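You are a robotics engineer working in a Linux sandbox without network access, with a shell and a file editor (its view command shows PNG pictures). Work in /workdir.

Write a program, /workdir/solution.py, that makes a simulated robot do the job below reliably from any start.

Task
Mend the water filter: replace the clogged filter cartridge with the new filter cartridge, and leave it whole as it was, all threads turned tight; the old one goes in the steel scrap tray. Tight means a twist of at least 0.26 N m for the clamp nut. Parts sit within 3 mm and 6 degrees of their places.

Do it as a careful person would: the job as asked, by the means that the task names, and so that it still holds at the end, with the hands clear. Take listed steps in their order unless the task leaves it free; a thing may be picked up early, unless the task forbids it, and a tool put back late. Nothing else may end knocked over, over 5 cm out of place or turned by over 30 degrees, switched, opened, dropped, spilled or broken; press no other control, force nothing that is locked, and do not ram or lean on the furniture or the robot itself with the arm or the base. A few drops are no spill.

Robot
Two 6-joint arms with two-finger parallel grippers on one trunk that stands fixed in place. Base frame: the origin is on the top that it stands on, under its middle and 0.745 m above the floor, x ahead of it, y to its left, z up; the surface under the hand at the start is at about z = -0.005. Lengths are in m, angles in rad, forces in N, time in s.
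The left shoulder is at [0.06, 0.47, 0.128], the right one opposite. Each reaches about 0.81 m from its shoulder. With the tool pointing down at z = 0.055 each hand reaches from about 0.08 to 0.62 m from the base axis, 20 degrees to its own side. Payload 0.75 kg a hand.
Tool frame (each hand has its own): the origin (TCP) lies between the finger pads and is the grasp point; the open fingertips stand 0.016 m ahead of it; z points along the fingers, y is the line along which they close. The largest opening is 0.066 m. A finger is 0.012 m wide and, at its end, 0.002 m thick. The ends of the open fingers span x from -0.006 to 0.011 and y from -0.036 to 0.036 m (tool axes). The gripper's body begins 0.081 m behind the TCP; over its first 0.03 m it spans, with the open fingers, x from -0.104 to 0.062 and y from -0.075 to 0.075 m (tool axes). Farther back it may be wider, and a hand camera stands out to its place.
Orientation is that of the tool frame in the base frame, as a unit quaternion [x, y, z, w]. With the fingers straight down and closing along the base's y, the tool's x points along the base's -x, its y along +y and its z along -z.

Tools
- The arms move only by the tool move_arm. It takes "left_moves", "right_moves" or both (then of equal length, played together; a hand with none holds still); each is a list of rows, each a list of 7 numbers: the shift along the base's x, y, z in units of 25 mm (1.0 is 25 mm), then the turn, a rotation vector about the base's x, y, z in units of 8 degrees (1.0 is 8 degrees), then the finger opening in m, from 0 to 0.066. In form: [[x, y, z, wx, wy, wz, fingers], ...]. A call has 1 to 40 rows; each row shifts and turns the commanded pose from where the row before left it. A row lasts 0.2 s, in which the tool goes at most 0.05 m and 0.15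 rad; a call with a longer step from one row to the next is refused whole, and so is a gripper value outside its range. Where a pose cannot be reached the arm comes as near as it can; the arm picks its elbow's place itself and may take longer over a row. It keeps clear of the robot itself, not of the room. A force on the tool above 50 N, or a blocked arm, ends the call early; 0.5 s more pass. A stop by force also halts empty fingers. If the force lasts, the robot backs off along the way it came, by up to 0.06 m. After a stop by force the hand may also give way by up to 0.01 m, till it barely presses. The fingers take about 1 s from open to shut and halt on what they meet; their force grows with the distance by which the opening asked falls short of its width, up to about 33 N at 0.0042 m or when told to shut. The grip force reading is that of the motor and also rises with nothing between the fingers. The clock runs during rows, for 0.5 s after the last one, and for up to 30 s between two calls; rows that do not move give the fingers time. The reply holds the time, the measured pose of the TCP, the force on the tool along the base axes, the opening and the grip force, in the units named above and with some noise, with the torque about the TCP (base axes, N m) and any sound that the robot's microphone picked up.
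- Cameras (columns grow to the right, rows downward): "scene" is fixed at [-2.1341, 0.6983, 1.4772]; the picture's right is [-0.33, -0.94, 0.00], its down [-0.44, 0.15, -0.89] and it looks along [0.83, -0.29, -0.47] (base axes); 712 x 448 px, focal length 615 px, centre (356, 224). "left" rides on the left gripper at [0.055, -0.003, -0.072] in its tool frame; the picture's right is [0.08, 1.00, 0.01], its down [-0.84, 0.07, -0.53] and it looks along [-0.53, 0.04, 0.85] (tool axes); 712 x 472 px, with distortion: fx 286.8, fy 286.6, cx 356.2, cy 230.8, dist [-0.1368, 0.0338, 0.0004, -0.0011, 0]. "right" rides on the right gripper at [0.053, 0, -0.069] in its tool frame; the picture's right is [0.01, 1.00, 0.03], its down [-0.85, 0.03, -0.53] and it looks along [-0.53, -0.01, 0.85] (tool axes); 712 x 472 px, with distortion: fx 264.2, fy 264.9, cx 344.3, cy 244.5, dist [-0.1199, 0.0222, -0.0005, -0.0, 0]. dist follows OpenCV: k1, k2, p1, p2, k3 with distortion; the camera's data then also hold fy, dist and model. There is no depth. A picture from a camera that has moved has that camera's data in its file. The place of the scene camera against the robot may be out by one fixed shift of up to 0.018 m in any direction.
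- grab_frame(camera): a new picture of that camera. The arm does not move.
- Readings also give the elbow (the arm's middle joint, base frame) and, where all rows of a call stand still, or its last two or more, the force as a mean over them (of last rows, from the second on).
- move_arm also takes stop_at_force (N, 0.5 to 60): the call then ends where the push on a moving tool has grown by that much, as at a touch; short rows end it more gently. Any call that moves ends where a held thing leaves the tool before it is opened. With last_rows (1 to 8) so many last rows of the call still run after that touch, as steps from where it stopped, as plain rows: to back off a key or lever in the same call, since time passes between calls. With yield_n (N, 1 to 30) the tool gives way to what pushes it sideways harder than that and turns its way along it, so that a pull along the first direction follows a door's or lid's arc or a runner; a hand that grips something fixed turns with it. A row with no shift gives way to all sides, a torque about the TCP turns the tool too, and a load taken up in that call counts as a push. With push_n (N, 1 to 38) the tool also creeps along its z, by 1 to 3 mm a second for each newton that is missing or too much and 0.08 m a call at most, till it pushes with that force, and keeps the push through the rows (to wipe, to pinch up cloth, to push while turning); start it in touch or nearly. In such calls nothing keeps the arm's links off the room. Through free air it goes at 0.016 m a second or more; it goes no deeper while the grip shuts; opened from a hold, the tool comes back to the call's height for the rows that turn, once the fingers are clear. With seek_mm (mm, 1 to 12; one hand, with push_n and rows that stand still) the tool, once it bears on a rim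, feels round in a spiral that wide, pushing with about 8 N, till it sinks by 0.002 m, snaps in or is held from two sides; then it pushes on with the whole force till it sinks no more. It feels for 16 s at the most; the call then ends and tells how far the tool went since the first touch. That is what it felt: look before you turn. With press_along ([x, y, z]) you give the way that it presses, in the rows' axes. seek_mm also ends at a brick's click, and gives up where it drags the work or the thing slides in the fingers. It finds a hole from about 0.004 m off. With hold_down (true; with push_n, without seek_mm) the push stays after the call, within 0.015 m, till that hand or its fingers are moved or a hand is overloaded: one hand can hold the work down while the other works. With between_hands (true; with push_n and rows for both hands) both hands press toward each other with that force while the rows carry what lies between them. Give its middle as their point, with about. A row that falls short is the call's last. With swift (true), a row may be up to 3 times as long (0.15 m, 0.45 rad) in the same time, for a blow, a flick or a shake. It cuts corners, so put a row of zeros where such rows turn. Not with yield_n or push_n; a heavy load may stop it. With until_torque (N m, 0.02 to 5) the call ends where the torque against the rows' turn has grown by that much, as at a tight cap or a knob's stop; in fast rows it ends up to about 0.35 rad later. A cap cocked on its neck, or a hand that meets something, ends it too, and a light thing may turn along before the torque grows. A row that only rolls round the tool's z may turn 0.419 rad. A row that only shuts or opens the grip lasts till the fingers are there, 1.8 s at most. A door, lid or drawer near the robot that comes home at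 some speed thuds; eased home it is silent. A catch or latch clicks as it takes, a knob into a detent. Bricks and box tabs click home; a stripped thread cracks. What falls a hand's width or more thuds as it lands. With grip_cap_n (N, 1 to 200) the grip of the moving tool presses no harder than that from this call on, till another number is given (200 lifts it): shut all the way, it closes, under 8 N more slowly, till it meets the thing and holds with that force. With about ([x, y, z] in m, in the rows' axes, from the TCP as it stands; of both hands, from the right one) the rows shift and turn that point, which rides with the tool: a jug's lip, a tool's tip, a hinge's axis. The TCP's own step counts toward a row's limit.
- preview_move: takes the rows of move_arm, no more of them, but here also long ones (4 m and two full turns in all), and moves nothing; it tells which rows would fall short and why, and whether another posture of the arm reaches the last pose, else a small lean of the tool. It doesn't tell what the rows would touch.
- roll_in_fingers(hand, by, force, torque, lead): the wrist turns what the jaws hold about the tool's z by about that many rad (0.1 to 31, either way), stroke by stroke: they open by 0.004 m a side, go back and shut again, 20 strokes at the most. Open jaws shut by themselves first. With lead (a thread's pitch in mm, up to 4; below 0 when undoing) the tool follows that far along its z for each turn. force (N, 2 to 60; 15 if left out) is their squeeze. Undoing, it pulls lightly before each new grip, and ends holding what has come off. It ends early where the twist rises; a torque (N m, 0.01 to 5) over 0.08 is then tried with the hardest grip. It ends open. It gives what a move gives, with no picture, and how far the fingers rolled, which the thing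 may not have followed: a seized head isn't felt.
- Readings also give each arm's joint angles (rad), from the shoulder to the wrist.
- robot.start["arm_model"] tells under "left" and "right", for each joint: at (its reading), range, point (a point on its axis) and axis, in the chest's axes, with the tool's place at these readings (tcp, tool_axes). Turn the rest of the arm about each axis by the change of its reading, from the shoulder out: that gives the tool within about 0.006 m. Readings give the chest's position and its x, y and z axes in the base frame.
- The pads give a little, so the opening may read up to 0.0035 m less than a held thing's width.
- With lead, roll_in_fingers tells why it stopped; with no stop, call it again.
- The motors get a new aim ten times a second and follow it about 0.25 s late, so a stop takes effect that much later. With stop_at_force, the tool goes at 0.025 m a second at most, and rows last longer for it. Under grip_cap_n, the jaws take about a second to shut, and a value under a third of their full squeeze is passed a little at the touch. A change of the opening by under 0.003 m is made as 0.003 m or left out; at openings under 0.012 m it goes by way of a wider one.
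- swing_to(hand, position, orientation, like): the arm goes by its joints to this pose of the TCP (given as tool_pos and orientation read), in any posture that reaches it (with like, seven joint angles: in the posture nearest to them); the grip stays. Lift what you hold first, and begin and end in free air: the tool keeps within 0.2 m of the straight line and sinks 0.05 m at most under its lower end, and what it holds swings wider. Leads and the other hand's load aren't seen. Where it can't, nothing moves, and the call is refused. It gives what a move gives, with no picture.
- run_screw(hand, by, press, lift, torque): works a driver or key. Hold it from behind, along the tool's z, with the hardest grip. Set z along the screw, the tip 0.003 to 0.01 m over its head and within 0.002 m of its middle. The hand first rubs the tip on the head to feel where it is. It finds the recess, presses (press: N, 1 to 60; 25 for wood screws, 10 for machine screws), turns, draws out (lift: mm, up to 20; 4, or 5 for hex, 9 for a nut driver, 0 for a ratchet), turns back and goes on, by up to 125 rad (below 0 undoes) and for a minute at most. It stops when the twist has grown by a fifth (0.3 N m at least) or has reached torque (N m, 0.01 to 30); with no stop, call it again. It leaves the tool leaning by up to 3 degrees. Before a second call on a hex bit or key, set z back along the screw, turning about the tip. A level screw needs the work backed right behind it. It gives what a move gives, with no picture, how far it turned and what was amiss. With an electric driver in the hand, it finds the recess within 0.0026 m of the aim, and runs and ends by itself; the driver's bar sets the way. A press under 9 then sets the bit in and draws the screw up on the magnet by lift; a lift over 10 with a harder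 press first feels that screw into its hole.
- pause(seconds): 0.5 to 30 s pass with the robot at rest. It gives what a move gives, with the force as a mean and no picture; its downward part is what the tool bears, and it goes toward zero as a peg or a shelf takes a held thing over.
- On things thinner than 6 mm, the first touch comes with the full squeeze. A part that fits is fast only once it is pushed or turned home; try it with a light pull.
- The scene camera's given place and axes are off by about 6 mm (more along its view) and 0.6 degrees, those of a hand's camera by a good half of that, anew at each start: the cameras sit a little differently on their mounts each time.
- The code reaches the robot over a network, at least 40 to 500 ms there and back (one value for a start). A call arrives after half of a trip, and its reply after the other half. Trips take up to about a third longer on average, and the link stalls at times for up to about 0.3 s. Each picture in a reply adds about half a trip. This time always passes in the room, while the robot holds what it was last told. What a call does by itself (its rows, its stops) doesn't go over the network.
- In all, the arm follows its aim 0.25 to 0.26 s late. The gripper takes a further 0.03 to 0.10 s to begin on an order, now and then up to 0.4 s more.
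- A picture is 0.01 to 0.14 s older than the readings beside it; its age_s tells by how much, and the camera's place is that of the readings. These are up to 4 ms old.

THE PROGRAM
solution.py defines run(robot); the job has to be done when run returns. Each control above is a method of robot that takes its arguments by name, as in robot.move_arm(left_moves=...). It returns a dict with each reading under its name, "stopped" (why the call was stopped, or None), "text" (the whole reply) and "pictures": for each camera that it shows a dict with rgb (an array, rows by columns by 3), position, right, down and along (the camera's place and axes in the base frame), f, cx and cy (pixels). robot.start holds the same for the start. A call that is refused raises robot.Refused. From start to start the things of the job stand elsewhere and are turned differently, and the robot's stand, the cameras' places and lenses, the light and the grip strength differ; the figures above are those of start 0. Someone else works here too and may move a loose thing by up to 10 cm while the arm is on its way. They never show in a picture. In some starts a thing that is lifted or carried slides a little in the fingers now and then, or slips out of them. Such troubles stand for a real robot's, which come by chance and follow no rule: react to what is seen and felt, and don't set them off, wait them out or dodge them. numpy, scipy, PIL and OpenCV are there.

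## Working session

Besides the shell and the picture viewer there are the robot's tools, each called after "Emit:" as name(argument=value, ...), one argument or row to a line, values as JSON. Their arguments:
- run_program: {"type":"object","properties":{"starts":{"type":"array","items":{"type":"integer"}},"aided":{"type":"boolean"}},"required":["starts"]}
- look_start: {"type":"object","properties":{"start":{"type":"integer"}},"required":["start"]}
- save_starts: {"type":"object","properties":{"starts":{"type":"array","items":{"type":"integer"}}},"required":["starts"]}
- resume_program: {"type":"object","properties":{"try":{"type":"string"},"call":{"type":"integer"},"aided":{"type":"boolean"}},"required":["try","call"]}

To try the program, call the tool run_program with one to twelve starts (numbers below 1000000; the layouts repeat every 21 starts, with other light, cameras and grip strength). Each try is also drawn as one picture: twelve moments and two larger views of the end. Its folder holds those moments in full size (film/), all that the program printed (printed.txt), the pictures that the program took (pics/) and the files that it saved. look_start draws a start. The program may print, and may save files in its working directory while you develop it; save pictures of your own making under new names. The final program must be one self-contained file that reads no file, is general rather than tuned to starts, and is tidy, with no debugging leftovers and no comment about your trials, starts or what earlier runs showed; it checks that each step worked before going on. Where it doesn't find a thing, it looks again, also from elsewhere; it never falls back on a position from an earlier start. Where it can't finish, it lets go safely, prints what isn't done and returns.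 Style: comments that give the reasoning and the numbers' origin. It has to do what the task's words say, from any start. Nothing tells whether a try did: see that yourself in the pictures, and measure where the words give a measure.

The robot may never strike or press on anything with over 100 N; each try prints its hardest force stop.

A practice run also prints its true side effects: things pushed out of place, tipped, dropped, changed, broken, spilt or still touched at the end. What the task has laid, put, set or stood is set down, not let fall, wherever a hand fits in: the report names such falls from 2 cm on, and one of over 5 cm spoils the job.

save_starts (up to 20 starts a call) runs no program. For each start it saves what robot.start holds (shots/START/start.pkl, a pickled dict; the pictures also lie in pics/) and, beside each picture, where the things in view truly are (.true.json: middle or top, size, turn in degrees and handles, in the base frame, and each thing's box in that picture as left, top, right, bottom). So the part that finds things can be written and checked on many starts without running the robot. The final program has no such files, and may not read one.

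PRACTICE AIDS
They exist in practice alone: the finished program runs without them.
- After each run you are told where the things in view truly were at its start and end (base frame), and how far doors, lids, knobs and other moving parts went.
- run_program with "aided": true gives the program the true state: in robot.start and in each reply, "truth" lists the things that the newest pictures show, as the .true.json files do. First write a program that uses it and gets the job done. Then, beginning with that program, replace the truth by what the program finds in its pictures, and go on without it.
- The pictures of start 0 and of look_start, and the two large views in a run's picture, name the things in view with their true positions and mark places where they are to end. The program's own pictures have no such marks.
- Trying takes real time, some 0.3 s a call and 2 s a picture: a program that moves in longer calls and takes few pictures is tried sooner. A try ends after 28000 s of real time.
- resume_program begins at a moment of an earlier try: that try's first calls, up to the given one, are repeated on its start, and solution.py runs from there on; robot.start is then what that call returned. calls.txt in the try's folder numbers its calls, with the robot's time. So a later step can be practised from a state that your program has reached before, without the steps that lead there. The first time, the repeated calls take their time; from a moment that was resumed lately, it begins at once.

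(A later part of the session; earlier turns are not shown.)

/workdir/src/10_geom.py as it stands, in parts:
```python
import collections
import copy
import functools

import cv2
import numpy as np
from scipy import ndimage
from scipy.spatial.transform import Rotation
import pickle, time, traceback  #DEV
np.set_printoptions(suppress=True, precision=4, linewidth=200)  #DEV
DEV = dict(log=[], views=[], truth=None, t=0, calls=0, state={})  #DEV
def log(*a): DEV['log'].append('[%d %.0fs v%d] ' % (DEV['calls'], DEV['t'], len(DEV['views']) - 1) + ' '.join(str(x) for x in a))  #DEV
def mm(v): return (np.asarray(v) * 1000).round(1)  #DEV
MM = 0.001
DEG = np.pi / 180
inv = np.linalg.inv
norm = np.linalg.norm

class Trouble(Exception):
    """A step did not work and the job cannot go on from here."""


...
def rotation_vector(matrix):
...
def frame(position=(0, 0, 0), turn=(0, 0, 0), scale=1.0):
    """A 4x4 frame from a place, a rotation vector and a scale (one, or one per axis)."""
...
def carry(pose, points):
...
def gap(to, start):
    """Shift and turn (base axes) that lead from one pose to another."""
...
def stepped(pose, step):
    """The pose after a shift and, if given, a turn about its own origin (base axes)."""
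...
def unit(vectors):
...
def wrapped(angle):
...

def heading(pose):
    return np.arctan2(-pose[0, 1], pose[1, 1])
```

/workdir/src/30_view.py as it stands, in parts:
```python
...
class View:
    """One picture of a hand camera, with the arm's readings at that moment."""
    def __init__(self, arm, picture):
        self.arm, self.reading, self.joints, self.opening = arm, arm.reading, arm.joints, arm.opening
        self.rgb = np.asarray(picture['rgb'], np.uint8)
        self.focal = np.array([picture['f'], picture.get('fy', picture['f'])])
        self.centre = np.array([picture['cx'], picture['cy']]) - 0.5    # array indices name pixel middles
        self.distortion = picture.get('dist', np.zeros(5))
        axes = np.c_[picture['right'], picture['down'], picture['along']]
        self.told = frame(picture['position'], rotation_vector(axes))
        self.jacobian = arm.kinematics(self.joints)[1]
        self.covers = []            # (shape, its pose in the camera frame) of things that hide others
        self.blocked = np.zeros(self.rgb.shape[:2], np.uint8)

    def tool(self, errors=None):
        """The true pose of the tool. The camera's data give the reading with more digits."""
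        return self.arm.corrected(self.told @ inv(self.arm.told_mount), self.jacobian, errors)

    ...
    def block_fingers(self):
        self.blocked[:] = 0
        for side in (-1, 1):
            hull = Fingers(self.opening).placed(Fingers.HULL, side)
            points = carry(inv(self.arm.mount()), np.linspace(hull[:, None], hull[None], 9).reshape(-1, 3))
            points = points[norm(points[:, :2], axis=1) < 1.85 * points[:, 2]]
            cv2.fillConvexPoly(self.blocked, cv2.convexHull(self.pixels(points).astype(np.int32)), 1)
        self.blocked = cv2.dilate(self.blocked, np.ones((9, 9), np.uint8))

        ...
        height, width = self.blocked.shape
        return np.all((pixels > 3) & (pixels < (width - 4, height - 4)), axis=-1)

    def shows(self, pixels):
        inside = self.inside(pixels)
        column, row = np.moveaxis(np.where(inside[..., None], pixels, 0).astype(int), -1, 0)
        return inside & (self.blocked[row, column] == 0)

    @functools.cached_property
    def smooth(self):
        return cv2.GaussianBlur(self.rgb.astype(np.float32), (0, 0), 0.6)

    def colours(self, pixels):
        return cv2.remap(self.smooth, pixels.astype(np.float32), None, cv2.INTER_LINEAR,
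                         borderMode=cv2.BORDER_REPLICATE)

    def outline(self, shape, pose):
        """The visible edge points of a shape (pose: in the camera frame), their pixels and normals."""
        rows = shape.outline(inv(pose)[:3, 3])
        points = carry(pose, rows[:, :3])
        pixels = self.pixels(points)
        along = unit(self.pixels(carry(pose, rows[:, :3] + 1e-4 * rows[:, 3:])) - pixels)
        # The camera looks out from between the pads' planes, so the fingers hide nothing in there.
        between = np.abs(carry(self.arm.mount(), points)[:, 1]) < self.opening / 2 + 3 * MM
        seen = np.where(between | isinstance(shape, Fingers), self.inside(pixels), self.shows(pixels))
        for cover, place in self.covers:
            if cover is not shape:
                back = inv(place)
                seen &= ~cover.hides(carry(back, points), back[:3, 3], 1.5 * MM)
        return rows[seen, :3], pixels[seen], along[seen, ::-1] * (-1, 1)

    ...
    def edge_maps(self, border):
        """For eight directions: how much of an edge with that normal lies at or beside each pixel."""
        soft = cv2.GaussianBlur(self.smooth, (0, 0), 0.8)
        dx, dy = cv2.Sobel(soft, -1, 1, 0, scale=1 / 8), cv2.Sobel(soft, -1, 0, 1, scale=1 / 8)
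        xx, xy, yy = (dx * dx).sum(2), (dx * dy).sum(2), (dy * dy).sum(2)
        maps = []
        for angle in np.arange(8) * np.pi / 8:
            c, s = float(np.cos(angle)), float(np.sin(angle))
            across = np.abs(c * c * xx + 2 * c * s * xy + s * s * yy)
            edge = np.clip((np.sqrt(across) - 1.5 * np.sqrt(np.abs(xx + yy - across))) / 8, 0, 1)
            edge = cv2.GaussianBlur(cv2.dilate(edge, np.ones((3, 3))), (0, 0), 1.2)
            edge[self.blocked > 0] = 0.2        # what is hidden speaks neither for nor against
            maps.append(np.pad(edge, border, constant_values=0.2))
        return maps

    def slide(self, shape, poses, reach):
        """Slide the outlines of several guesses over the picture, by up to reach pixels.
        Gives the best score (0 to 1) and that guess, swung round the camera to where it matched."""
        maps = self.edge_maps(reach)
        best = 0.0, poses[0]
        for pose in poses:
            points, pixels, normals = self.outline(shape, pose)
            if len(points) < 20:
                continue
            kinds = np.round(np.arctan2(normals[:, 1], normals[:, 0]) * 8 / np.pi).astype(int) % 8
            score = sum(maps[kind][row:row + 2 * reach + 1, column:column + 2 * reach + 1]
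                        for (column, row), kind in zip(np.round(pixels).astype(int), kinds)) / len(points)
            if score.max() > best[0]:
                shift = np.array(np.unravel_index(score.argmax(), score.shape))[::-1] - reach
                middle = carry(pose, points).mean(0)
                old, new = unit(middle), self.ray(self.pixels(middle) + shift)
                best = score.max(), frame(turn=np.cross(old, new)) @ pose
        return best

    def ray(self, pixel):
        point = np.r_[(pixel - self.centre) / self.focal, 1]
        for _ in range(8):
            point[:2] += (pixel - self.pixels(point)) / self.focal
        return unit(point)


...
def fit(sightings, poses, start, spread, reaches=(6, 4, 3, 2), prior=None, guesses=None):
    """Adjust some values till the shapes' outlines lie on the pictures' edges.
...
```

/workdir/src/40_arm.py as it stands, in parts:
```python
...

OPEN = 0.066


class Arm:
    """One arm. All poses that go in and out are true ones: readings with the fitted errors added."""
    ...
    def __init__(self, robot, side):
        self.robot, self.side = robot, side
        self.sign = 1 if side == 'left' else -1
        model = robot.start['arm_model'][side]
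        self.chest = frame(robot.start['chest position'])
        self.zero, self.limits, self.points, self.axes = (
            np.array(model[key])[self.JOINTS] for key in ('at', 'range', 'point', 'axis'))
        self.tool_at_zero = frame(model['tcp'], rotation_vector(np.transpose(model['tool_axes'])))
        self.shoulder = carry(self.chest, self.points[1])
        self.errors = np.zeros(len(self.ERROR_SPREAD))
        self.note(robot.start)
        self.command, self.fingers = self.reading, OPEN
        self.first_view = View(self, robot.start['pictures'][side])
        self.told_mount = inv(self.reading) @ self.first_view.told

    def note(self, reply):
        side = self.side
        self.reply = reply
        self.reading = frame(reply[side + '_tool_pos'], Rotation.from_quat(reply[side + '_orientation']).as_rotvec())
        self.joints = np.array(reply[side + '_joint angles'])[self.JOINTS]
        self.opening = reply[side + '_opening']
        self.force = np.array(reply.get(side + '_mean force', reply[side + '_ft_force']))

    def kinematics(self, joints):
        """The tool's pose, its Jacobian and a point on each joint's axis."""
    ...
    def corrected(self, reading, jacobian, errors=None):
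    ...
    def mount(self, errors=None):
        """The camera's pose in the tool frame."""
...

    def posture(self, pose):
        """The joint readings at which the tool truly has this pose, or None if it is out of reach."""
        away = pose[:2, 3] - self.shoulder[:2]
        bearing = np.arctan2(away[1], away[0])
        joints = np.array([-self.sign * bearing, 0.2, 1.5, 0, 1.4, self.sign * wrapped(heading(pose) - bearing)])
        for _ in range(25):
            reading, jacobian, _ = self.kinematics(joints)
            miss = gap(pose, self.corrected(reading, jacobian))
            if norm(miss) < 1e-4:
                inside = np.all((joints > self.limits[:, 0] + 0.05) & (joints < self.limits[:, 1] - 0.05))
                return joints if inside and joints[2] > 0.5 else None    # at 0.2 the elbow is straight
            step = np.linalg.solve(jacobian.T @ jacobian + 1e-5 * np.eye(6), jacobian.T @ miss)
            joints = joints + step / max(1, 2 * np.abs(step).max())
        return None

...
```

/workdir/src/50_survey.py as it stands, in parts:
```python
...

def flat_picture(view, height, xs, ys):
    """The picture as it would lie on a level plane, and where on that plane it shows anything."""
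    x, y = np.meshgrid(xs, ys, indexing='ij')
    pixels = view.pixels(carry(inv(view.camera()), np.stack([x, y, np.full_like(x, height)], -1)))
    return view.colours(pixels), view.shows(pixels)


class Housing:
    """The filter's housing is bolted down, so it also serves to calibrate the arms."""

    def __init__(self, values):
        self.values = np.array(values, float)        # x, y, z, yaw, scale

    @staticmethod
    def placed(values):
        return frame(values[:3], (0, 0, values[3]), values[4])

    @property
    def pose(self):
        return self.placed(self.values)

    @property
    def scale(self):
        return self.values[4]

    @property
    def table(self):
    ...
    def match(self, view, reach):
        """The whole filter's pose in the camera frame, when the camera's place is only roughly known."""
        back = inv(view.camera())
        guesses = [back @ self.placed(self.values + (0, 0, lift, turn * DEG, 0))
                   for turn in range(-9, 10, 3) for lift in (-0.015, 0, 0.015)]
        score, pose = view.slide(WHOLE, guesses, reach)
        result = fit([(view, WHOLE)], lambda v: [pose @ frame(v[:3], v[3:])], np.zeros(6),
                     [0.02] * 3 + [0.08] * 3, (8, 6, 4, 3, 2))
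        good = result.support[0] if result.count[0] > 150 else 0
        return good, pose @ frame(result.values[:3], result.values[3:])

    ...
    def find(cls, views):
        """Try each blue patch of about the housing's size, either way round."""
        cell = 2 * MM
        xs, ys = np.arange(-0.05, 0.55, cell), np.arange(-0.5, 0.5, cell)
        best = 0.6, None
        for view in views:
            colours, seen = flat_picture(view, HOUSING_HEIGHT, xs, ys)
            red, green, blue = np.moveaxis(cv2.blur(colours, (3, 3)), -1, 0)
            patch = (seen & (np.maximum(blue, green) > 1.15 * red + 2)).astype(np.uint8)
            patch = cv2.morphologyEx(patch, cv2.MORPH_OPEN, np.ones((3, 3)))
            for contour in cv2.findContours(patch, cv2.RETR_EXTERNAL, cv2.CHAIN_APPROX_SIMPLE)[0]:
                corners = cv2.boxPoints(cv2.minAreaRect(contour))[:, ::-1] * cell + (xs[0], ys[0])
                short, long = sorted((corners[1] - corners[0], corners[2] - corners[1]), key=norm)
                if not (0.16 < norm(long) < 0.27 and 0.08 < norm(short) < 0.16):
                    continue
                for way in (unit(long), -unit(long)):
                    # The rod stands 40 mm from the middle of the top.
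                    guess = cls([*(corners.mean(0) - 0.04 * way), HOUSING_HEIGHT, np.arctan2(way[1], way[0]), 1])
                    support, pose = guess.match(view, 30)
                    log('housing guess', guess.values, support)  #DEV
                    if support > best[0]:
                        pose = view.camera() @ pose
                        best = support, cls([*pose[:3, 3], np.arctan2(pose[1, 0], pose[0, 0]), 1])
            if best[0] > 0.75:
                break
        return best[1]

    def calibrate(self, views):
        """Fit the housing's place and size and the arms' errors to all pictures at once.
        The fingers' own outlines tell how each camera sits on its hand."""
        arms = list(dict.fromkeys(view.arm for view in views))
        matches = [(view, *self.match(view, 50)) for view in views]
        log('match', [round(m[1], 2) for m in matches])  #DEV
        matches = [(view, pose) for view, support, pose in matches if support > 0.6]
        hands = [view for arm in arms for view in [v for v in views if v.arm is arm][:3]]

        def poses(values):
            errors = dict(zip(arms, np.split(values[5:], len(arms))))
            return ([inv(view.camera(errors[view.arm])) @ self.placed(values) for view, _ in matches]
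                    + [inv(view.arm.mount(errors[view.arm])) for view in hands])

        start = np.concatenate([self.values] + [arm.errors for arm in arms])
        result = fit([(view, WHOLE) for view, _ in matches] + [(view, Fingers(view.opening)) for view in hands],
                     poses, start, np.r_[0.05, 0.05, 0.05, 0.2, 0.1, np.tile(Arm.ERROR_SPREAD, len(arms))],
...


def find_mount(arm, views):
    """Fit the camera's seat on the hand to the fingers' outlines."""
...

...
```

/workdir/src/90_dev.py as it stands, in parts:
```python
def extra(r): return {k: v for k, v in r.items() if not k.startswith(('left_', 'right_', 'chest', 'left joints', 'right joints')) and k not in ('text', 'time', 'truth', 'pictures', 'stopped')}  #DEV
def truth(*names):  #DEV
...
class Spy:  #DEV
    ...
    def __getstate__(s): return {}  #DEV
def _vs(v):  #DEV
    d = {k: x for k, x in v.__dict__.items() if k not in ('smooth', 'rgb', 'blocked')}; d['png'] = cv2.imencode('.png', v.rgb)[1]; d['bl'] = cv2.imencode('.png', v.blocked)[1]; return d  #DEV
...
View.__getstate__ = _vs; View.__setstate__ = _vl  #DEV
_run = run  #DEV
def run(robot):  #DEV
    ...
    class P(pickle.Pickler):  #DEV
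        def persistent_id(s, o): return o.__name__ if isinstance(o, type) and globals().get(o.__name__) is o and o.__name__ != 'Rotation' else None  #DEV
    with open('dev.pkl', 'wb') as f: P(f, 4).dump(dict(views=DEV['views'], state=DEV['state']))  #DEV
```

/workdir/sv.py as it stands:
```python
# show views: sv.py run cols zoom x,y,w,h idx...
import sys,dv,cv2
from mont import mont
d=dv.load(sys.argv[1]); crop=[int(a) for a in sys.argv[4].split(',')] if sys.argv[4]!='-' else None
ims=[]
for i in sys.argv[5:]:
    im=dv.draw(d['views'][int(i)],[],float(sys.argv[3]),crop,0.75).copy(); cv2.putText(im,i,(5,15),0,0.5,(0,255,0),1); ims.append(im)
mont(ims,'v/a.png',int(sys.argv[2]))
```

```bash
cd /workdir && cp -r src src_old && cp solution.py sol_old.py && python3 - <<'EOF'
p='src/10_geom.py'; s=open(p).read()
s=s.replace("import copy\nimport functools\n","").replace("from scipy import ndimage\n","")
s=s.replace('''class Trouble(Exception):
    """A step did not work and the job cannot go on from here."""
''','''class Mishap(Exception):
    """A step did not work; it is worth looking afresh and trying it again."""


class Trouble(Exception):
    """The job cannot go on."""
''')
s=s.replace('''def heading(pose):
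    return np.arctan2(-pose[0, 1], pose[1, 1])
''','''def heading(pose):
    return np.arctan2(-pose[0, 1], pose[1, 1])


def above(pose, height):
    return stepped(pose, (0, 0, height))


def tilt(pose):
    """The angle between a frame's z and the upright."""
    return np.arctan2(norm(pose[:2, 2]), pose[2, 2])


def grid(xs, ys, z):
    x, y = np.meshgrid(xs, ys, indexing='ij')
    return np.stack([x, y, np.full_like(x, z)], -1)
''')
s=s.replace("np.set_printoptions(","cv2.setNumThreads(1); np.set_printoptions(")
open(p,'w').write(s)
EOF
cat > src/20_shapes.py <<'EOF'
# ------------------------------------------------------------------- shapes

class Drum:
    """A cylinder round z, given in mm. `shows` names its edges that are clear in a picture: t and f
    the outline of its top and foot, s that of its sides, r the whole rim of an end that is in view."""

    def __init__(self, radius, foot, top, shows='tfs', at=(0, 0), solid=True):
        self.radius, self.foot, self.top = radius * MM, foot * MM, top * MM
        self.at, self.shows, self.solid = np.r_[at, 0] * MM, shows, solid
        angles = np.linspace(0, 2 * np.pi, int(16 + 2 * radius), endpoint=False)
        self.out = np.c_[np.cos(angles), np.sin(angles), 0 * angles]
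        self.rims = [np.c_[self.at + self.out * self.radius + (0, 0, z), np.cross((0, 0, 1), self.out)]
                     for z in (self.foot, self.top)]
        self.corners = np.vstack(self.rims)[:, :3]

    def outline(self, eye):
        """Rows of point and direction of the edges seen from the eye."""
        eye = eye - self.at
        near = self.out @ eye > self.radius
        rows = [rim[((near != in_view) & (letter in self.shows)) | (in_view and 'r' in self.shows)]
                for rim, letter, in_view in zip(self.rims, 'ft', (eye[2] < self.foot, eye[2] > self.top))]
        distance = norm(eye[:2])
        if 's' in self.shows and distance > 1.5 * self.radius:
            rise = np.outer(np.arange(self.foot + 2 * MM, self.top - MM, 3 * MM), (0, 0, 1, 0, 0, 0))
            for side in (-1, 1):
                angle = np.arctan2(eye[1], eye[0]) + side * np.arccos(self.radius / distance)
                x, y = self.at[:2] + self.radius * np.array([np.cos(angle), np.sin(angle)])
                rows.append(rise + (x, y, 0, 0, 0, 1))
        return np.vstack(rows)

    def hides(self, points, eye, margin):
        """Which points have this drum between them and the eye."""
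        ray = eye - points + 1e-9
        ends = (np.array([[self.foot + 0.2 * MM], [self.top - 0.2 * MM]]) - points[:, 2]) / ray[:, 2]
        first, last = np.maximum(ends.min(0), 0), np.minimum(ends.max(0), 1)
        start, ray = (points - self.at)[:, :2], ray[:, :2]
        nearest = np.clip(-(start * ray).sum(1) / (ray * ray).sum(1), first, last)
        return (last > first) & (norm(start + nearest[:, None] * ray, axis=1) < self.radius + margin)


class Block:
    """A box with rounded edges, given in mm. Its foot lies in shadow and is not used."""
    solid = False

    def __init__(self, low, high, rounding):
        self.rounding = rounding * MM
        self.ends = {-1: np.array(low) * MM + self.rounding, 1: np.array(high) * MM - self.rounding}
        self.corners = np.array(np.meshgrid(*zip(low, high))).reshape(3, -1).T * MM

    def outline(self, eye):
        rows = []
        for axis, along in enumerate(np.eye(3)):
            i, j = (axis + 1) % 3, (axis + 2) % 3
            steps = np.arange(self.ends[-1][axis] + 2 * MM, self.ends[1][axis] - 2 * MM, 4 * MM)
            for si, sj in ((-1, -1), (-1, 1), (1, -1), (1, 1)):
                corner, out = np.zeros(3), np.zeros(3)
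                corner[[i, j]], out[[i, j]] = (self.ends[si][i], self.ends[sj][j]), (si, sj)
                facing = (eye - corner) * out > 0
                if facing[i] != facing[j] and out[2] >= 0:
                    side = unit(np.cross(along, eye - corner))
                    points = corner + side * np.sign(side @ out) * self.rounding + np.outer(steps, along)
                    rows.append(np.c_[points, np.tile(along, (len(steps), 1))])
        return np.vstack(rows)


class Rim:
    """The straight stretches of an open box's rim, given in mm."""
    solid = False

    def __init__(self, length, width, height):
        self.corners = np.array([(1, 1, 2), (-1, 1, 2), (-1, -1, 2), (1, -1, 2)]) * (length, width, height) * MM / 2
        sides = np.roll(self.corners, 1, axis=0) - self.corners
        self.rows = np.array([np.r_[corner + share * side, unit(side)]
                              for corner, side in zip(self.corners, sides) for share in np.linspace(0.15, 0.85, 16)])

    def outline(self, eye):
        return self.rows


class Shape:
    """A rigid thing made of such pieces."""

    def __init__(self, *pieces):
        self.pieces = pieces

    def outline(self, eye):
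        rows = []
        for piece in self.pieces:
            edges = piece.outline(eye)
            rows.append(edges[~self.hides(edges[:, :3], eye, 0.3 * MM, piece)])
        return np.vstack(rows)

    def hides(self, points, eye, margin, but=None):
        hidden = np.zeros(len(points), bool)
        for piece in self.pieces:
            if piece.solid and piece is not but and len(points):
                hidden |= piece.hides(points, eye, margin)
        return hidden


class Fingers:
    """The straight outline edges of both fingers in the tool frame: tip, back and outer front.
    The figures (mm; y counts from the pad) were measured in the hand cameras' pictures."""
    EDGES = (((0, -0.1, 15.9), (6.8, -0.1, 15.9), 12),
             ((-2.2, 0.1, 14.2), (-21.8, 5.6, -40), 25),
             ((8.55, 2.43, 14.7), (16.6, 19.6, -25), 25))
    HULL = ((-2, 0, 16), (8.5, 0, 16), (8.5, 2, 16), (-29, 8, -60), (17, 20, -25), (17, 4, -25),
            (30, 6, -42), (30, 28, -42), (32, 7, -62), (32, 30, -62))

    def __init__(self, opening):
        self.opening = opening

    def placed(self, points, side):
        return (np.array(points) * MM + (0, self.opening / 2, 0)) * (1, side, 1)

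    def outline(self, eye):
        rows = []
        for side in (-1, 1):
            for start, end, count in self.EDGES:
                start, end = self.placed((start, end), side)
                rows.append(np.c_[np.linspace(start, end, count), np.tile(unit(end - start), (count, 1))])
        return np.vstack(rows)


def bore(radius, foot, top):
    return Drum(radius, foot, top, 'r', solid=False)


# The filter's shapes at their middle size, measured in hand camera pictures. All of them
# share one scale, which is fitted anew each time. The housing's frame lies on its top face,
# on the axis of the tie rod; a loose thing's frame lies in the middle of its foot.
HOUSING_HEIGHT = 46 * MM
ROD_LENGTH = 102 * MM
HOUSING = Shape(Block((-60, -55, -46), (140, 55, 0), 4),
                Drum(17.6, 0, 12, 't', (95.3, -21.9)),        # gauge
                Drum(8.2, 0, 7.4, 't', (80, 32)),             # blue and red hose fittings
                Drum(8.2, 0, 7.4, 't', (115.2, 32)),
                Drum(5, 7.4, 24, '', (80, 32)),
                Drum(5, 7.4, 24, '', (115.2, 32)),
                Drum(34.5, 0, 6, 'r', solid=False),           # ring round the bowl's foot
                Drum(4, 0, 101, ''))                          # tie rod
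WHOLE = Shape(*HOUSING.pieces, Drum(30, 3, 76, ''), Drum(14, 77, 90), Drum(18.3, 99, 111), bore(4.2, 91, 111))
CARTRIDGE = Shape(Drum(22, 0, 5, 'tf'), Drum(21.3, 5, 50, 's'), Drum(22, 50, 55, 'tf'), bore(4.5, 0, 55))
BAFFLE = Shape(Drum(21, 0, 5, 'tf'), Drum(12, 5, 16, 'rts'), bore(4.5, 0, 16))
BOWL = Shape(Drum(29, 0, 77, 'rtfs'), Drum(29.05, 72, 77, 'f', solid=False), bore(4.5, 72, 77))
COLLAR = Shape(Drum(14, 0, 13), bore(4.5, 0, 13))
NUT = Shape(Drum(11, 0, 8, 'fs'), Drum(18.3, 8, 20), bore(4.2, 0, 20))
TRAY = Shape(Rim(131, 110, 30))                               # each of its sides may be 7 % off


EOF
python3 - <<'EOF'
p='/workdir/src/20_shapes.py'; s=open(p).read()
s=s.replace("BOWL = Shape(Drum(29, 0, 77, 'rtfs'), Drum(29.05, 72, 77, 'f', solid=False), bore(4.5, 72, 77))","BOWL = Shape(Drum(29, 0, 77, 'rtfs', solid=False), Drum(29, 72, 77, 'f', solid=False), bore(4.5, 72, 77),\n             Drum(28.5, 0, 77, ''))")
open(p,'w').write(s)
p='/workdir/src/30_view.py'; s=open(p).read()
s=s.replace("self.rgb = np.asarray(picture['rgb'], np.uint8)","self.rgb = cv2.GaussianBlur(np.array(picture['rgb'], np.uint8), (0, 0), 0.6)")
s=s.replace('''    @functools.cached_property
    def smooth(self):
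        return cv2.GaussianBlur(self.rgb.astype(np.float32), (0, 0), 0.6)

    def colours(self, pixels):
        return cv2.remap(self.smooth, pixels.astype(np.float32), None, cv2.INTER_LINEAR,
                         borderMode=cv2.BORDER_REPLICATE)
''','''    def project(self, points):
        """The pixels of points in the base frame."""
        return self.pixels(carry(inv(self.camera()), points))

    def colours(self, pixels):
        return cv2.remap(self.rgb, pixels.astype(np.float32), None, cv2.INTER_LINEAR,
                         borderMode=cv2.BORDER_REPLICATE).astype(np.float32)

    def bare_table(self, height):
        """A mask of the large, smooth patches with the table's tint, in light or shadow."""
        soft = np.log(cv2.GaussianBlur(self.rgb.astype(np.float32), (0, 0), 1.4) + 8)
        looks = np.dstack([-np.diff(soft, axis=2), soft.mean(2)])        # two of tint, one of brightness
        pixels = self.project(grid(np.arange(0.05, 0.45, 0.01), np.arange(-0.35, 0.35, 0.01), height))
        column, row = pixels[self.shows(pixels)].astype(int).T
        samples = looks[row, column]
        usual = np.median(samples, axis=0)
        for _ in range(3):
            nearest = np.argsort(norm((samples - usual)[:, :2], axis=1))
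            usual = np.median(samples[nearest[:len(samples) // 2 + 1]], axis=0)
        depth = looks[..., :2] @ usual[:2] / (usual[:2] @ usual[:2])     # sheen pales it, shadow deepens it
        hue = looks[..., :2] @ unit(usual[1::-1] * (1, -1))
        slope = np.hypot(cv2.Sobel(soft, -1, 1, 0), cv2.Sobel(soft, -1, 0, 1)).max(2) / 8
        alike = (np.abs(hue) < 0.09) & (np.abs(depth - 1.05) < 0.55) & (looks[..., 2] < usual[2] + 0.6)
        mask = cv2.erode((alike & (slope < 0.05) & (self.blocked == 0)).astype(np.uint8), np.ones((3, 3)))
        _, labels, statistics, _ = cv2.connectedComponentsWithStats(mask, connectivity=4)
        return mask * (statistics[:, cv2.CC_STAT_AREA] > 1500)[labels]
''')
s=s.replace("soft = cv2.GaussianBlur(self.smooth, (0, 0), 0.8)","soft = cv2.GaussianBlur(self.rgb.astype(np.float32), (0, 0), 0.8)")
a=s.index("    def slide("); b=s.index("    def ray(")
s=s[:a]+'''    def slide(self, shape, guesses, reach):
        """Slide the outline of each guessed pose (base frame) over the picture, by up to reach pixels.
        Gives, best first: the score (0 to 1), the guess, and the guess swung round the camera to
        where it matched."""
        maps, camera, found = self.edge_maps(reach), self.camera(), []
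        back = inv(camera)
        for guess in guesses:
            points, pixels, normals = self.outline(shape, back @ guess)
            if len(points) < 30:
                continue
            kinds = np.round(np.arctan2(normals[:, 1], normals[:, 0]) * 8 / np.pi).astype(int) % 8
            score = sum(maps[kind][row:row + 2 * reach + 1, column:column + 2 * reach + 1]
                        for (column, row), kind in zip(np.round(pixels).astype(int), kinds)) / len(points)
            shift = np.array(np.unravel_index(score.argmax(), score.shape))[::-1] - reach
            found.append((score.max(), guess, carry(back @ guess, points).mean(0), shift))
        for score, guess, middle, shift in sorted(found, key=lambda entry: -entry[0]):
            swing = np.cross(unit(middle), self.ray(self.pixels(middle) + shift))
            yield score, guess, camera @ frame(turn=swing) @ back @ guess

'''+s[b:]
s=s.replace("between = np.abs(carry(self.arm.mount(), points)[:, 1])","between = np.abs(carry(self.mount, points)[:, 1])")
s=s.replace('''        self.blocked[:] = 0
''','''        self.mount = self.arm.mount()
        self.blocked = np.zeros(self.rgb.shape[:2], np.uint8)
''').replace("carry(inv(self.arm.mount()), np.linspace","carry(inv(self.mount), np.linspace").replace('''of things that hide others
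        self.blocked = np.zeros(self.rgb.shape[:2], np.uint8)
''','''of things that hide others
        self.block_fingers()
''')
open(p,'w').write(s)

p='/workdir/src/40_arm.py'; s=open(p).read()
s=s.replace("OPEN = 0.066\n","OPEN = 0.066\nTIPS = 0.016        # from the TCP to the fingertips\n")
s=s.replace('''        self.first_view = View(self, robot.start['pictures'][side])
        self.told_mount = inv(self.reading) @ self.first_view.told
''','''        self.told_mount = inv(self.reading) @ View.told_pose(robot.start['pictures'][side])
        self.part = self.held = None            # what the fingers hold, and its pose in the tool frame
''')
s=s.replace('''        self.errors = np.zeros(len(self.ERROR_SPREAD))
''','''        self.wrist = carry(inv(self.tool_at_zero), self.points[4])
        self.length = norm(self.points[2] - self.points[1]) + norm(self.points[4] - self.points[2])
        self.errors = np.zeros(len(self.ERROR_SPREAD))
''')
s=s.replace('''        self.force = np.array(reply.get(side + '_mean force', reply[side + '_ft_force']))
''','''        self.force = np.array(reply.get(side + '_mean force', reply[side + '_ft_force']))  #DEV
        self.twist = -self.reading[:3, 2] @ reply[side + '_wrist_torque']
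''')
a=s.index("    def posture(")
s=s[:a]+'''    def bearing(self, pose):
        away = pose[:2, 3] - self.shoulder[:2]
        return np.arctan2(away[1], away[0])

    def wrist_turn(self, pose):
        return wrapped(heading(pose) - self.bearing(pose))

    def overreach(self, pose):
        """How much farther out a pose lies than the arm reaches with its elbow still 30 degrees bent."""
        away = carry(pose, self.wrist) - self.shoulder
        return norm(away[:2]) - np.sqrt(max((self.length * np.cos(15 * DEG)) ** 2 - away[2] ** 2, 0))

    def within_reach(self, pose):
        return stepped(pose, np.r_[unit(self.shoulder[:2] - pose[:2, 3]) * max(self.overreach(pose), 0), 0])

    def posture(self, pose):
        """The joint readings at which the tool truly has this pose."""
        joints = np.array([-self.sign * self.bearing(pose), 0.2, 1.5, 0, 1.4, self.sign * self.wrist_turn(pose)])
        for _ in range(40):
            reading, jacobian, _ = self.kinematics(joints)
            miss = gap(pose, self.corrected(reading, jacobian))
            if norm(miss) < 1e-4 and np.all((joints > self.limits[:, 0]) & (joints < self.limits[:, 1])):
                return joints
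            step = np.linalg.solve(jacobian.T @ jacobian + 1e-5 * np.eye(6), jacobian.T @ miss)
            joints = joints + step / max(1, 2 * np.abs(step).max())
        raise Mishap('the %s hand cannot reach %s' % (self.side, pose[:3, 3].round(3)))

    def way(self, poses, pace=0.03):
        """Poses a row apart along straight lines, turning the way round that the wrist's range allows."""
        way = poses[:1]
        for start, end in zip(poses, poses[1:]):
            spin = self.bearing(end) + self.wrist_turn(end) - self.bearing(start) - self.wrist_turn(start)
            rest = gap(stepped(end, (0, 0, 0, 0, 0, -spin)), start)
            count = int(max(norm(rest[:3]) / pace, (abs(spin) + norm(rest[3:])) / 0.14)) + 1
            way += [stepped(stepped(start, rest * t), (0, 0, 0, 0, 0, spin * t))
                    for t in np.arange(1, count + 1) / count]
        return way

    def look(self):
        view = View(self, self.robot.grab_frame(camera=self.side)['pictures'][self.side])
        if self.part:
            view.covers.append((self.part.shape, inv(self.mount()) @ self.held @ self.part.size))
        keep(view)  #DEV
        return view

    def send(self, steps, **options):
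        """Play shifts and turns (m, rad) as rows, keeping track of the commanded pose."""
        rows = [[*(step[:3] / 0.025), *(step[3:] / (8 * DEG)), self.fingers] for step in steps]
        reply = self.robot.move_arm(**{self.side + '_moves': np.array(rows).tolist()}, **options)
        self.note(reply)
        for step in steps:
            self.command = stepped(self.command, step)
        DEV['state'].setdefault('moves', []).append((self.side, DEV['calls'], self.command, self.reading, self.joints, self.force, self.opening, self.twist))  #DEV
        if reply['stopped']:
            log('  STOPPED', self.side, reply['stopped'], mm(self.lag[:3]), self.force)  #DEV
            self.command = self.reading         # the robot, too, goes on from where it got to
        if self.part and self.opening < 0.4 * min(self.part.width, self.part.height):
            part, self.part = self.part, None
            part.pose = self.pose @ self.held
            raise Mishap('the %s slipped out of the fingers' % part.name)
        return reply['stopped']

    @property
    def lag(self):
        return gap(self.command, self.reading)

    def shift(self, step, pace=0.01):
        """Move by a shift and turn in even rows of at most pace m."""
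        step = np.r_[step, np.zeros(6 - len(step))]
        count = min(int(max(norm(step[:3]) / pace, norm(step[3:]) / 0.13)) + 1, 39)
        stopped = self.send([step / count] * count + [np.zeros(6)])
        if stopped:
            raise Mishap('the %s hand was stopped: %s' % (self.side, stopped))

    def go(self, *poses):
        """Go through these poses in free air."""
        way = self.way([self.command] + [self.kinematics(self.posture(pose))[0] for pose in poses])
        steps = [gap(b, a) for a, b in zip(way, way[1:])] + [np.zeros(6)] * 2
        for first in range(0, len(steps), 40):
            stopped = self.send(steps[first:first + 40])
            if stopped:
                raise Mishap('the %s hand was stopped: %s' % (self.side, stopped))
        if norm(self.lag[:3]) > 0.022 or norm(self.lag[3:]) > 6 * DEG:       # more than friction explains
            log('  SHORT', self.side, mm(self.lag[:3]), self.lag[3:] / DEG, self.force)  #DEV
            self.command = self.reading
            raise Mishap('the %s hand fell short of its aim' % self.side)

    def trim(self, pose, within=0.6 * MM, height=1.5 * MM, tries=14):
        """The joints stick, so nudge the command by what is missing till the readings agree."""
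        for _ in range(tries):
            miss = gap(pose, self.pose)
            if norm(miss[:2]) < within and abs(miss[2]) < height and norm(miss[3:5]) < within / 0.06:
                break
            miss[2] *= abs(miss[2]) > height / 2
            self.shift(np.clip(0.75 * miss, -0.02, 0.02))
        miss = gap(pose, self.pose); log('  trim', _, mm(miss[:3]), (miss[3:] / DEG).round(1), 'lag', mm(self.lag[:3]))  #DEV

    def grip(self, opening, **options):
        self.fingers = float(np.clip(opening, 0, OPEN))
        self.send([np.zeros(6)] * 2, **options)

    def roll(self, angle, pace=0.4, **options):
        """Turn the last joint alone; counterclockwise seen from above."""
        count = int(abs(angle) / pace) + 1
        return self.send([np.r_[0, 0, 0, -self.command[:3, 2] * angle / count]] * count + [np.zeros(6)], **options)


'''
open(p,'w').write(s)
p='/workdir/src/30_view.py'; s=open(p).read()
s=s.replace('''        axes = np.c_[picture['right'], picture['down'], picture['along']]
        self.told = frame(picture['position'], rotation_vector(axes))
''','''        self.told = self.told_pose(picture)
''').replace('''    def tool(self, errors=None):''','''    @staticmethod
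    def told_pose(picture):
        axes = np.c_[picture['right'], picture['down'], picture['along']]
        return frame(picture['position'], rotation_vector(axes))

    def tool(self, errors=None):''')
open(p,'w').write(s)

p='/workdir/src/50_survey.py'; s=open(p).read()
a=s.index("def flat_picture"); b=s.index("class Housing")
s=s[:a]+s[b:]
s=s.replace('''        self.values = np.array(values, float)        # x, y, z, yaw, scale
''','''        self.values = np.array(values, float)        # x, y, z, yaw, scale
        self.sightings = []                          # view, shape, its place in the housing's frame
''')
s=s.replace('''        back = inv(view.camera())
        guesses = [back @ self.placed(''','''        guesses = [self.placed(''').replace('''        score, pose = view.slide(WHOLE, guesses, reach)
''','''        pose = inv(view.camera()) @ next(view.slide(WHOLE, guesses, reach), [self.pose])[-1]
''')
s=s.replace('''            colours, seen = flat_picture(view, HOUSING_HEIGHT, xs, ys)
            red, green, blue = np.moveaxis(cv2.blur(colours, (3, 3)), -1, 0)
            patch = (seen & (''','''            pixels = view.project(grid(xs, ys, HOUSING_HEIGHT))
            red, green, blue = np.moveaxis(cv2.blur(view.colours(pixels), (3, 3)), -1, 0)
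            patch = (view.shows(pixels) & (''')
a=s.index("    def calibrate("); b=s.index("def find_mount")
s=s[:a]+'''    def add_views(self, views):
        """Calibrate with those pictures that show the filter whole."""
        matches = [(view, *self.match(view, 50)) for view in views]
        log('match', np.round([m[1] for m in matches], 2))  #DEV
        matches = [(view, pose) for view, support, pose in matches if support > 0.7]
        self.sightings += [(view, WHOLE, np.eye(4)) for view, _ in matches]
        self.calibrate([pose for _, pose in matches])

    def calibrate(self, newest=()):
        """Fit the housing's place and size and the arms' errors to all sightings at once; `newest` are
        the poses at which the last of them matched. The fingers' outlines hold each camera's seat."""
        views = list(dict.fromkeys(view for view, _, _ in self.sightings))
        arms = list(dict.fromkeys(view.arm for view in views))
        hands = [view for arm in arms for view in [v for v in views if v.arm is arm][:4]]

        def poses(values):
            errors = dict(zip(arms, np.split(values[5:], len(arms))))
            seen = {view: inv(view.camera(errors[view.arm])) @ self.placed(values) for view in views}
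            return ([inv(view.arm.mount(errors[view.arm])) for view in hands]
                    + [seen[view] @ place for view, _, place in self.sightings])

        start = np.concatenate([self.values] + [arm.errors for arm in arms])
        guesses = poses(start)[:-len(newest)] + newest if newest else None
        result = fit([(view, Fingers(view.opening)) for view in hands] + [entry[:2] for entry in self.sightings],
                     poses, start, np.r_[0.05, 0.05, 0.05, 0.2, 0.1, np.tile(Arm.ERROR_SPREAD, len(arms))],
                     (3, 3, 2, 2), np.r_[self.values, 0 * start[5:]], guesses)
        self.values = result.values[:5]
        for arm, errors in zip(arms, np.split(result.values[5:], len(arms))):
            arm.errors = errors
            log('cal', arm.side, (errors[:10] / DEG).round(2), mm(errors[10:13]), (errors[13:] / DEG).round(2))  #DEV
        log('housing', self.values, result.support[len(hands):].round(2))  #DEV


'''+s[b:]
open(p,'w').write(s)

p='/workdir/src/90_dev.py'; s=open(p).read()
a=s.index("def _vs(v)"); b=s.index("_run = run")
s=s[:a]+'''def keep(v):  #DEV
    w = View.__new__(View); w.__dict__.update({k: x for k, x in v.__dict__.items() if k not in ('rgb', 'blocked')}); w.truth = DEV['truth']; w.call = DEV['calls']; w.errors = v.arm.errors.copy(); w.fits = v.fits = []; v.index = len(DEV['views']); DEV['views'].append(w)  #DEV
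'''+s[b:]
s=s.replace("'left joints', 'right joints'))","'left joints', 'right joints', 'head'))")
s=s.replace("def persistent_id(s, o): return o.__name__ if","def persistent_id(s, o): return 'V%d' % o.index if type(o) is View and 'rgb' in o.__dict__ else 'fn' if type(o).__name__ == 'function' and o.__name__ == '<lambda>' else o.__name__ if")
open(p,'w').write(s)
EOF
cat > /workdir/dv.py <<'EOF'
import pickle,sys,glob
import solution as S
from solution import *
from mont import mont
class U(pickle.Unpickler):
    def persistent_load(s,n): return int(n[1:]) if n[0]=='V' and n[1:].isdigit() else getattr(S,n,type(n,(),{}))
def load(run,pics=True):
    p=glob.glob(f'/workdir/runs/{run}')[0]; d=U(open(p+'/dev.pkl','rb')).load()
    fs=sorted([f for f in glob.glob(p+'/pics/*.png') if '/000_' not in f],key=lambda f:int(f.split('/')[-1].split('_')[0]))
    assert len(fs)==len(d['views']),(len(fs),len(d['views']))
    if pics:
        for i,(v,f) in enumerate(zip(d['views'],fs)): v.rgb=cv2.GaussianBlur(cv2.imread(f)[:,:,::-1].copy(),(0,0),0.6); v.block_fingers(); v.index=i
    return d
def draw(view,items,k=2,crop=None,gamma=1):
    im=cv2.resize((255*(view.rgb[:,:,::-1]/255.)**gamma).astype('u1'),None,fx=k,fy=k,interpolation=cv2.INTER_CUBIC if k>=1 else cv2.INTER_AREA)
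    for j,(shape,pose) in enumerate(items):
        for p in view.outline(shape,pose)[1]: cv2.circle(im,tuple(np.round((p+.5)*k-.5).astype(int)),1 if k>=1 else 0,[(0,0,255),(255,0,255),(0,255,255)][j%3],-1)
    if crop: x,y,w,h=[int(a*k) for a in crop];im=im[y:y+h,x:x+w]
    return im
EOF
cd /workdir; sed -i "s/dv.draw(d\['views'\]\[int(i)\],\[\],/dv.draw(d['views'][int(i)],d['views'][int(i)].fits[-3:],/" sv.py
```

```text
(no output)
```

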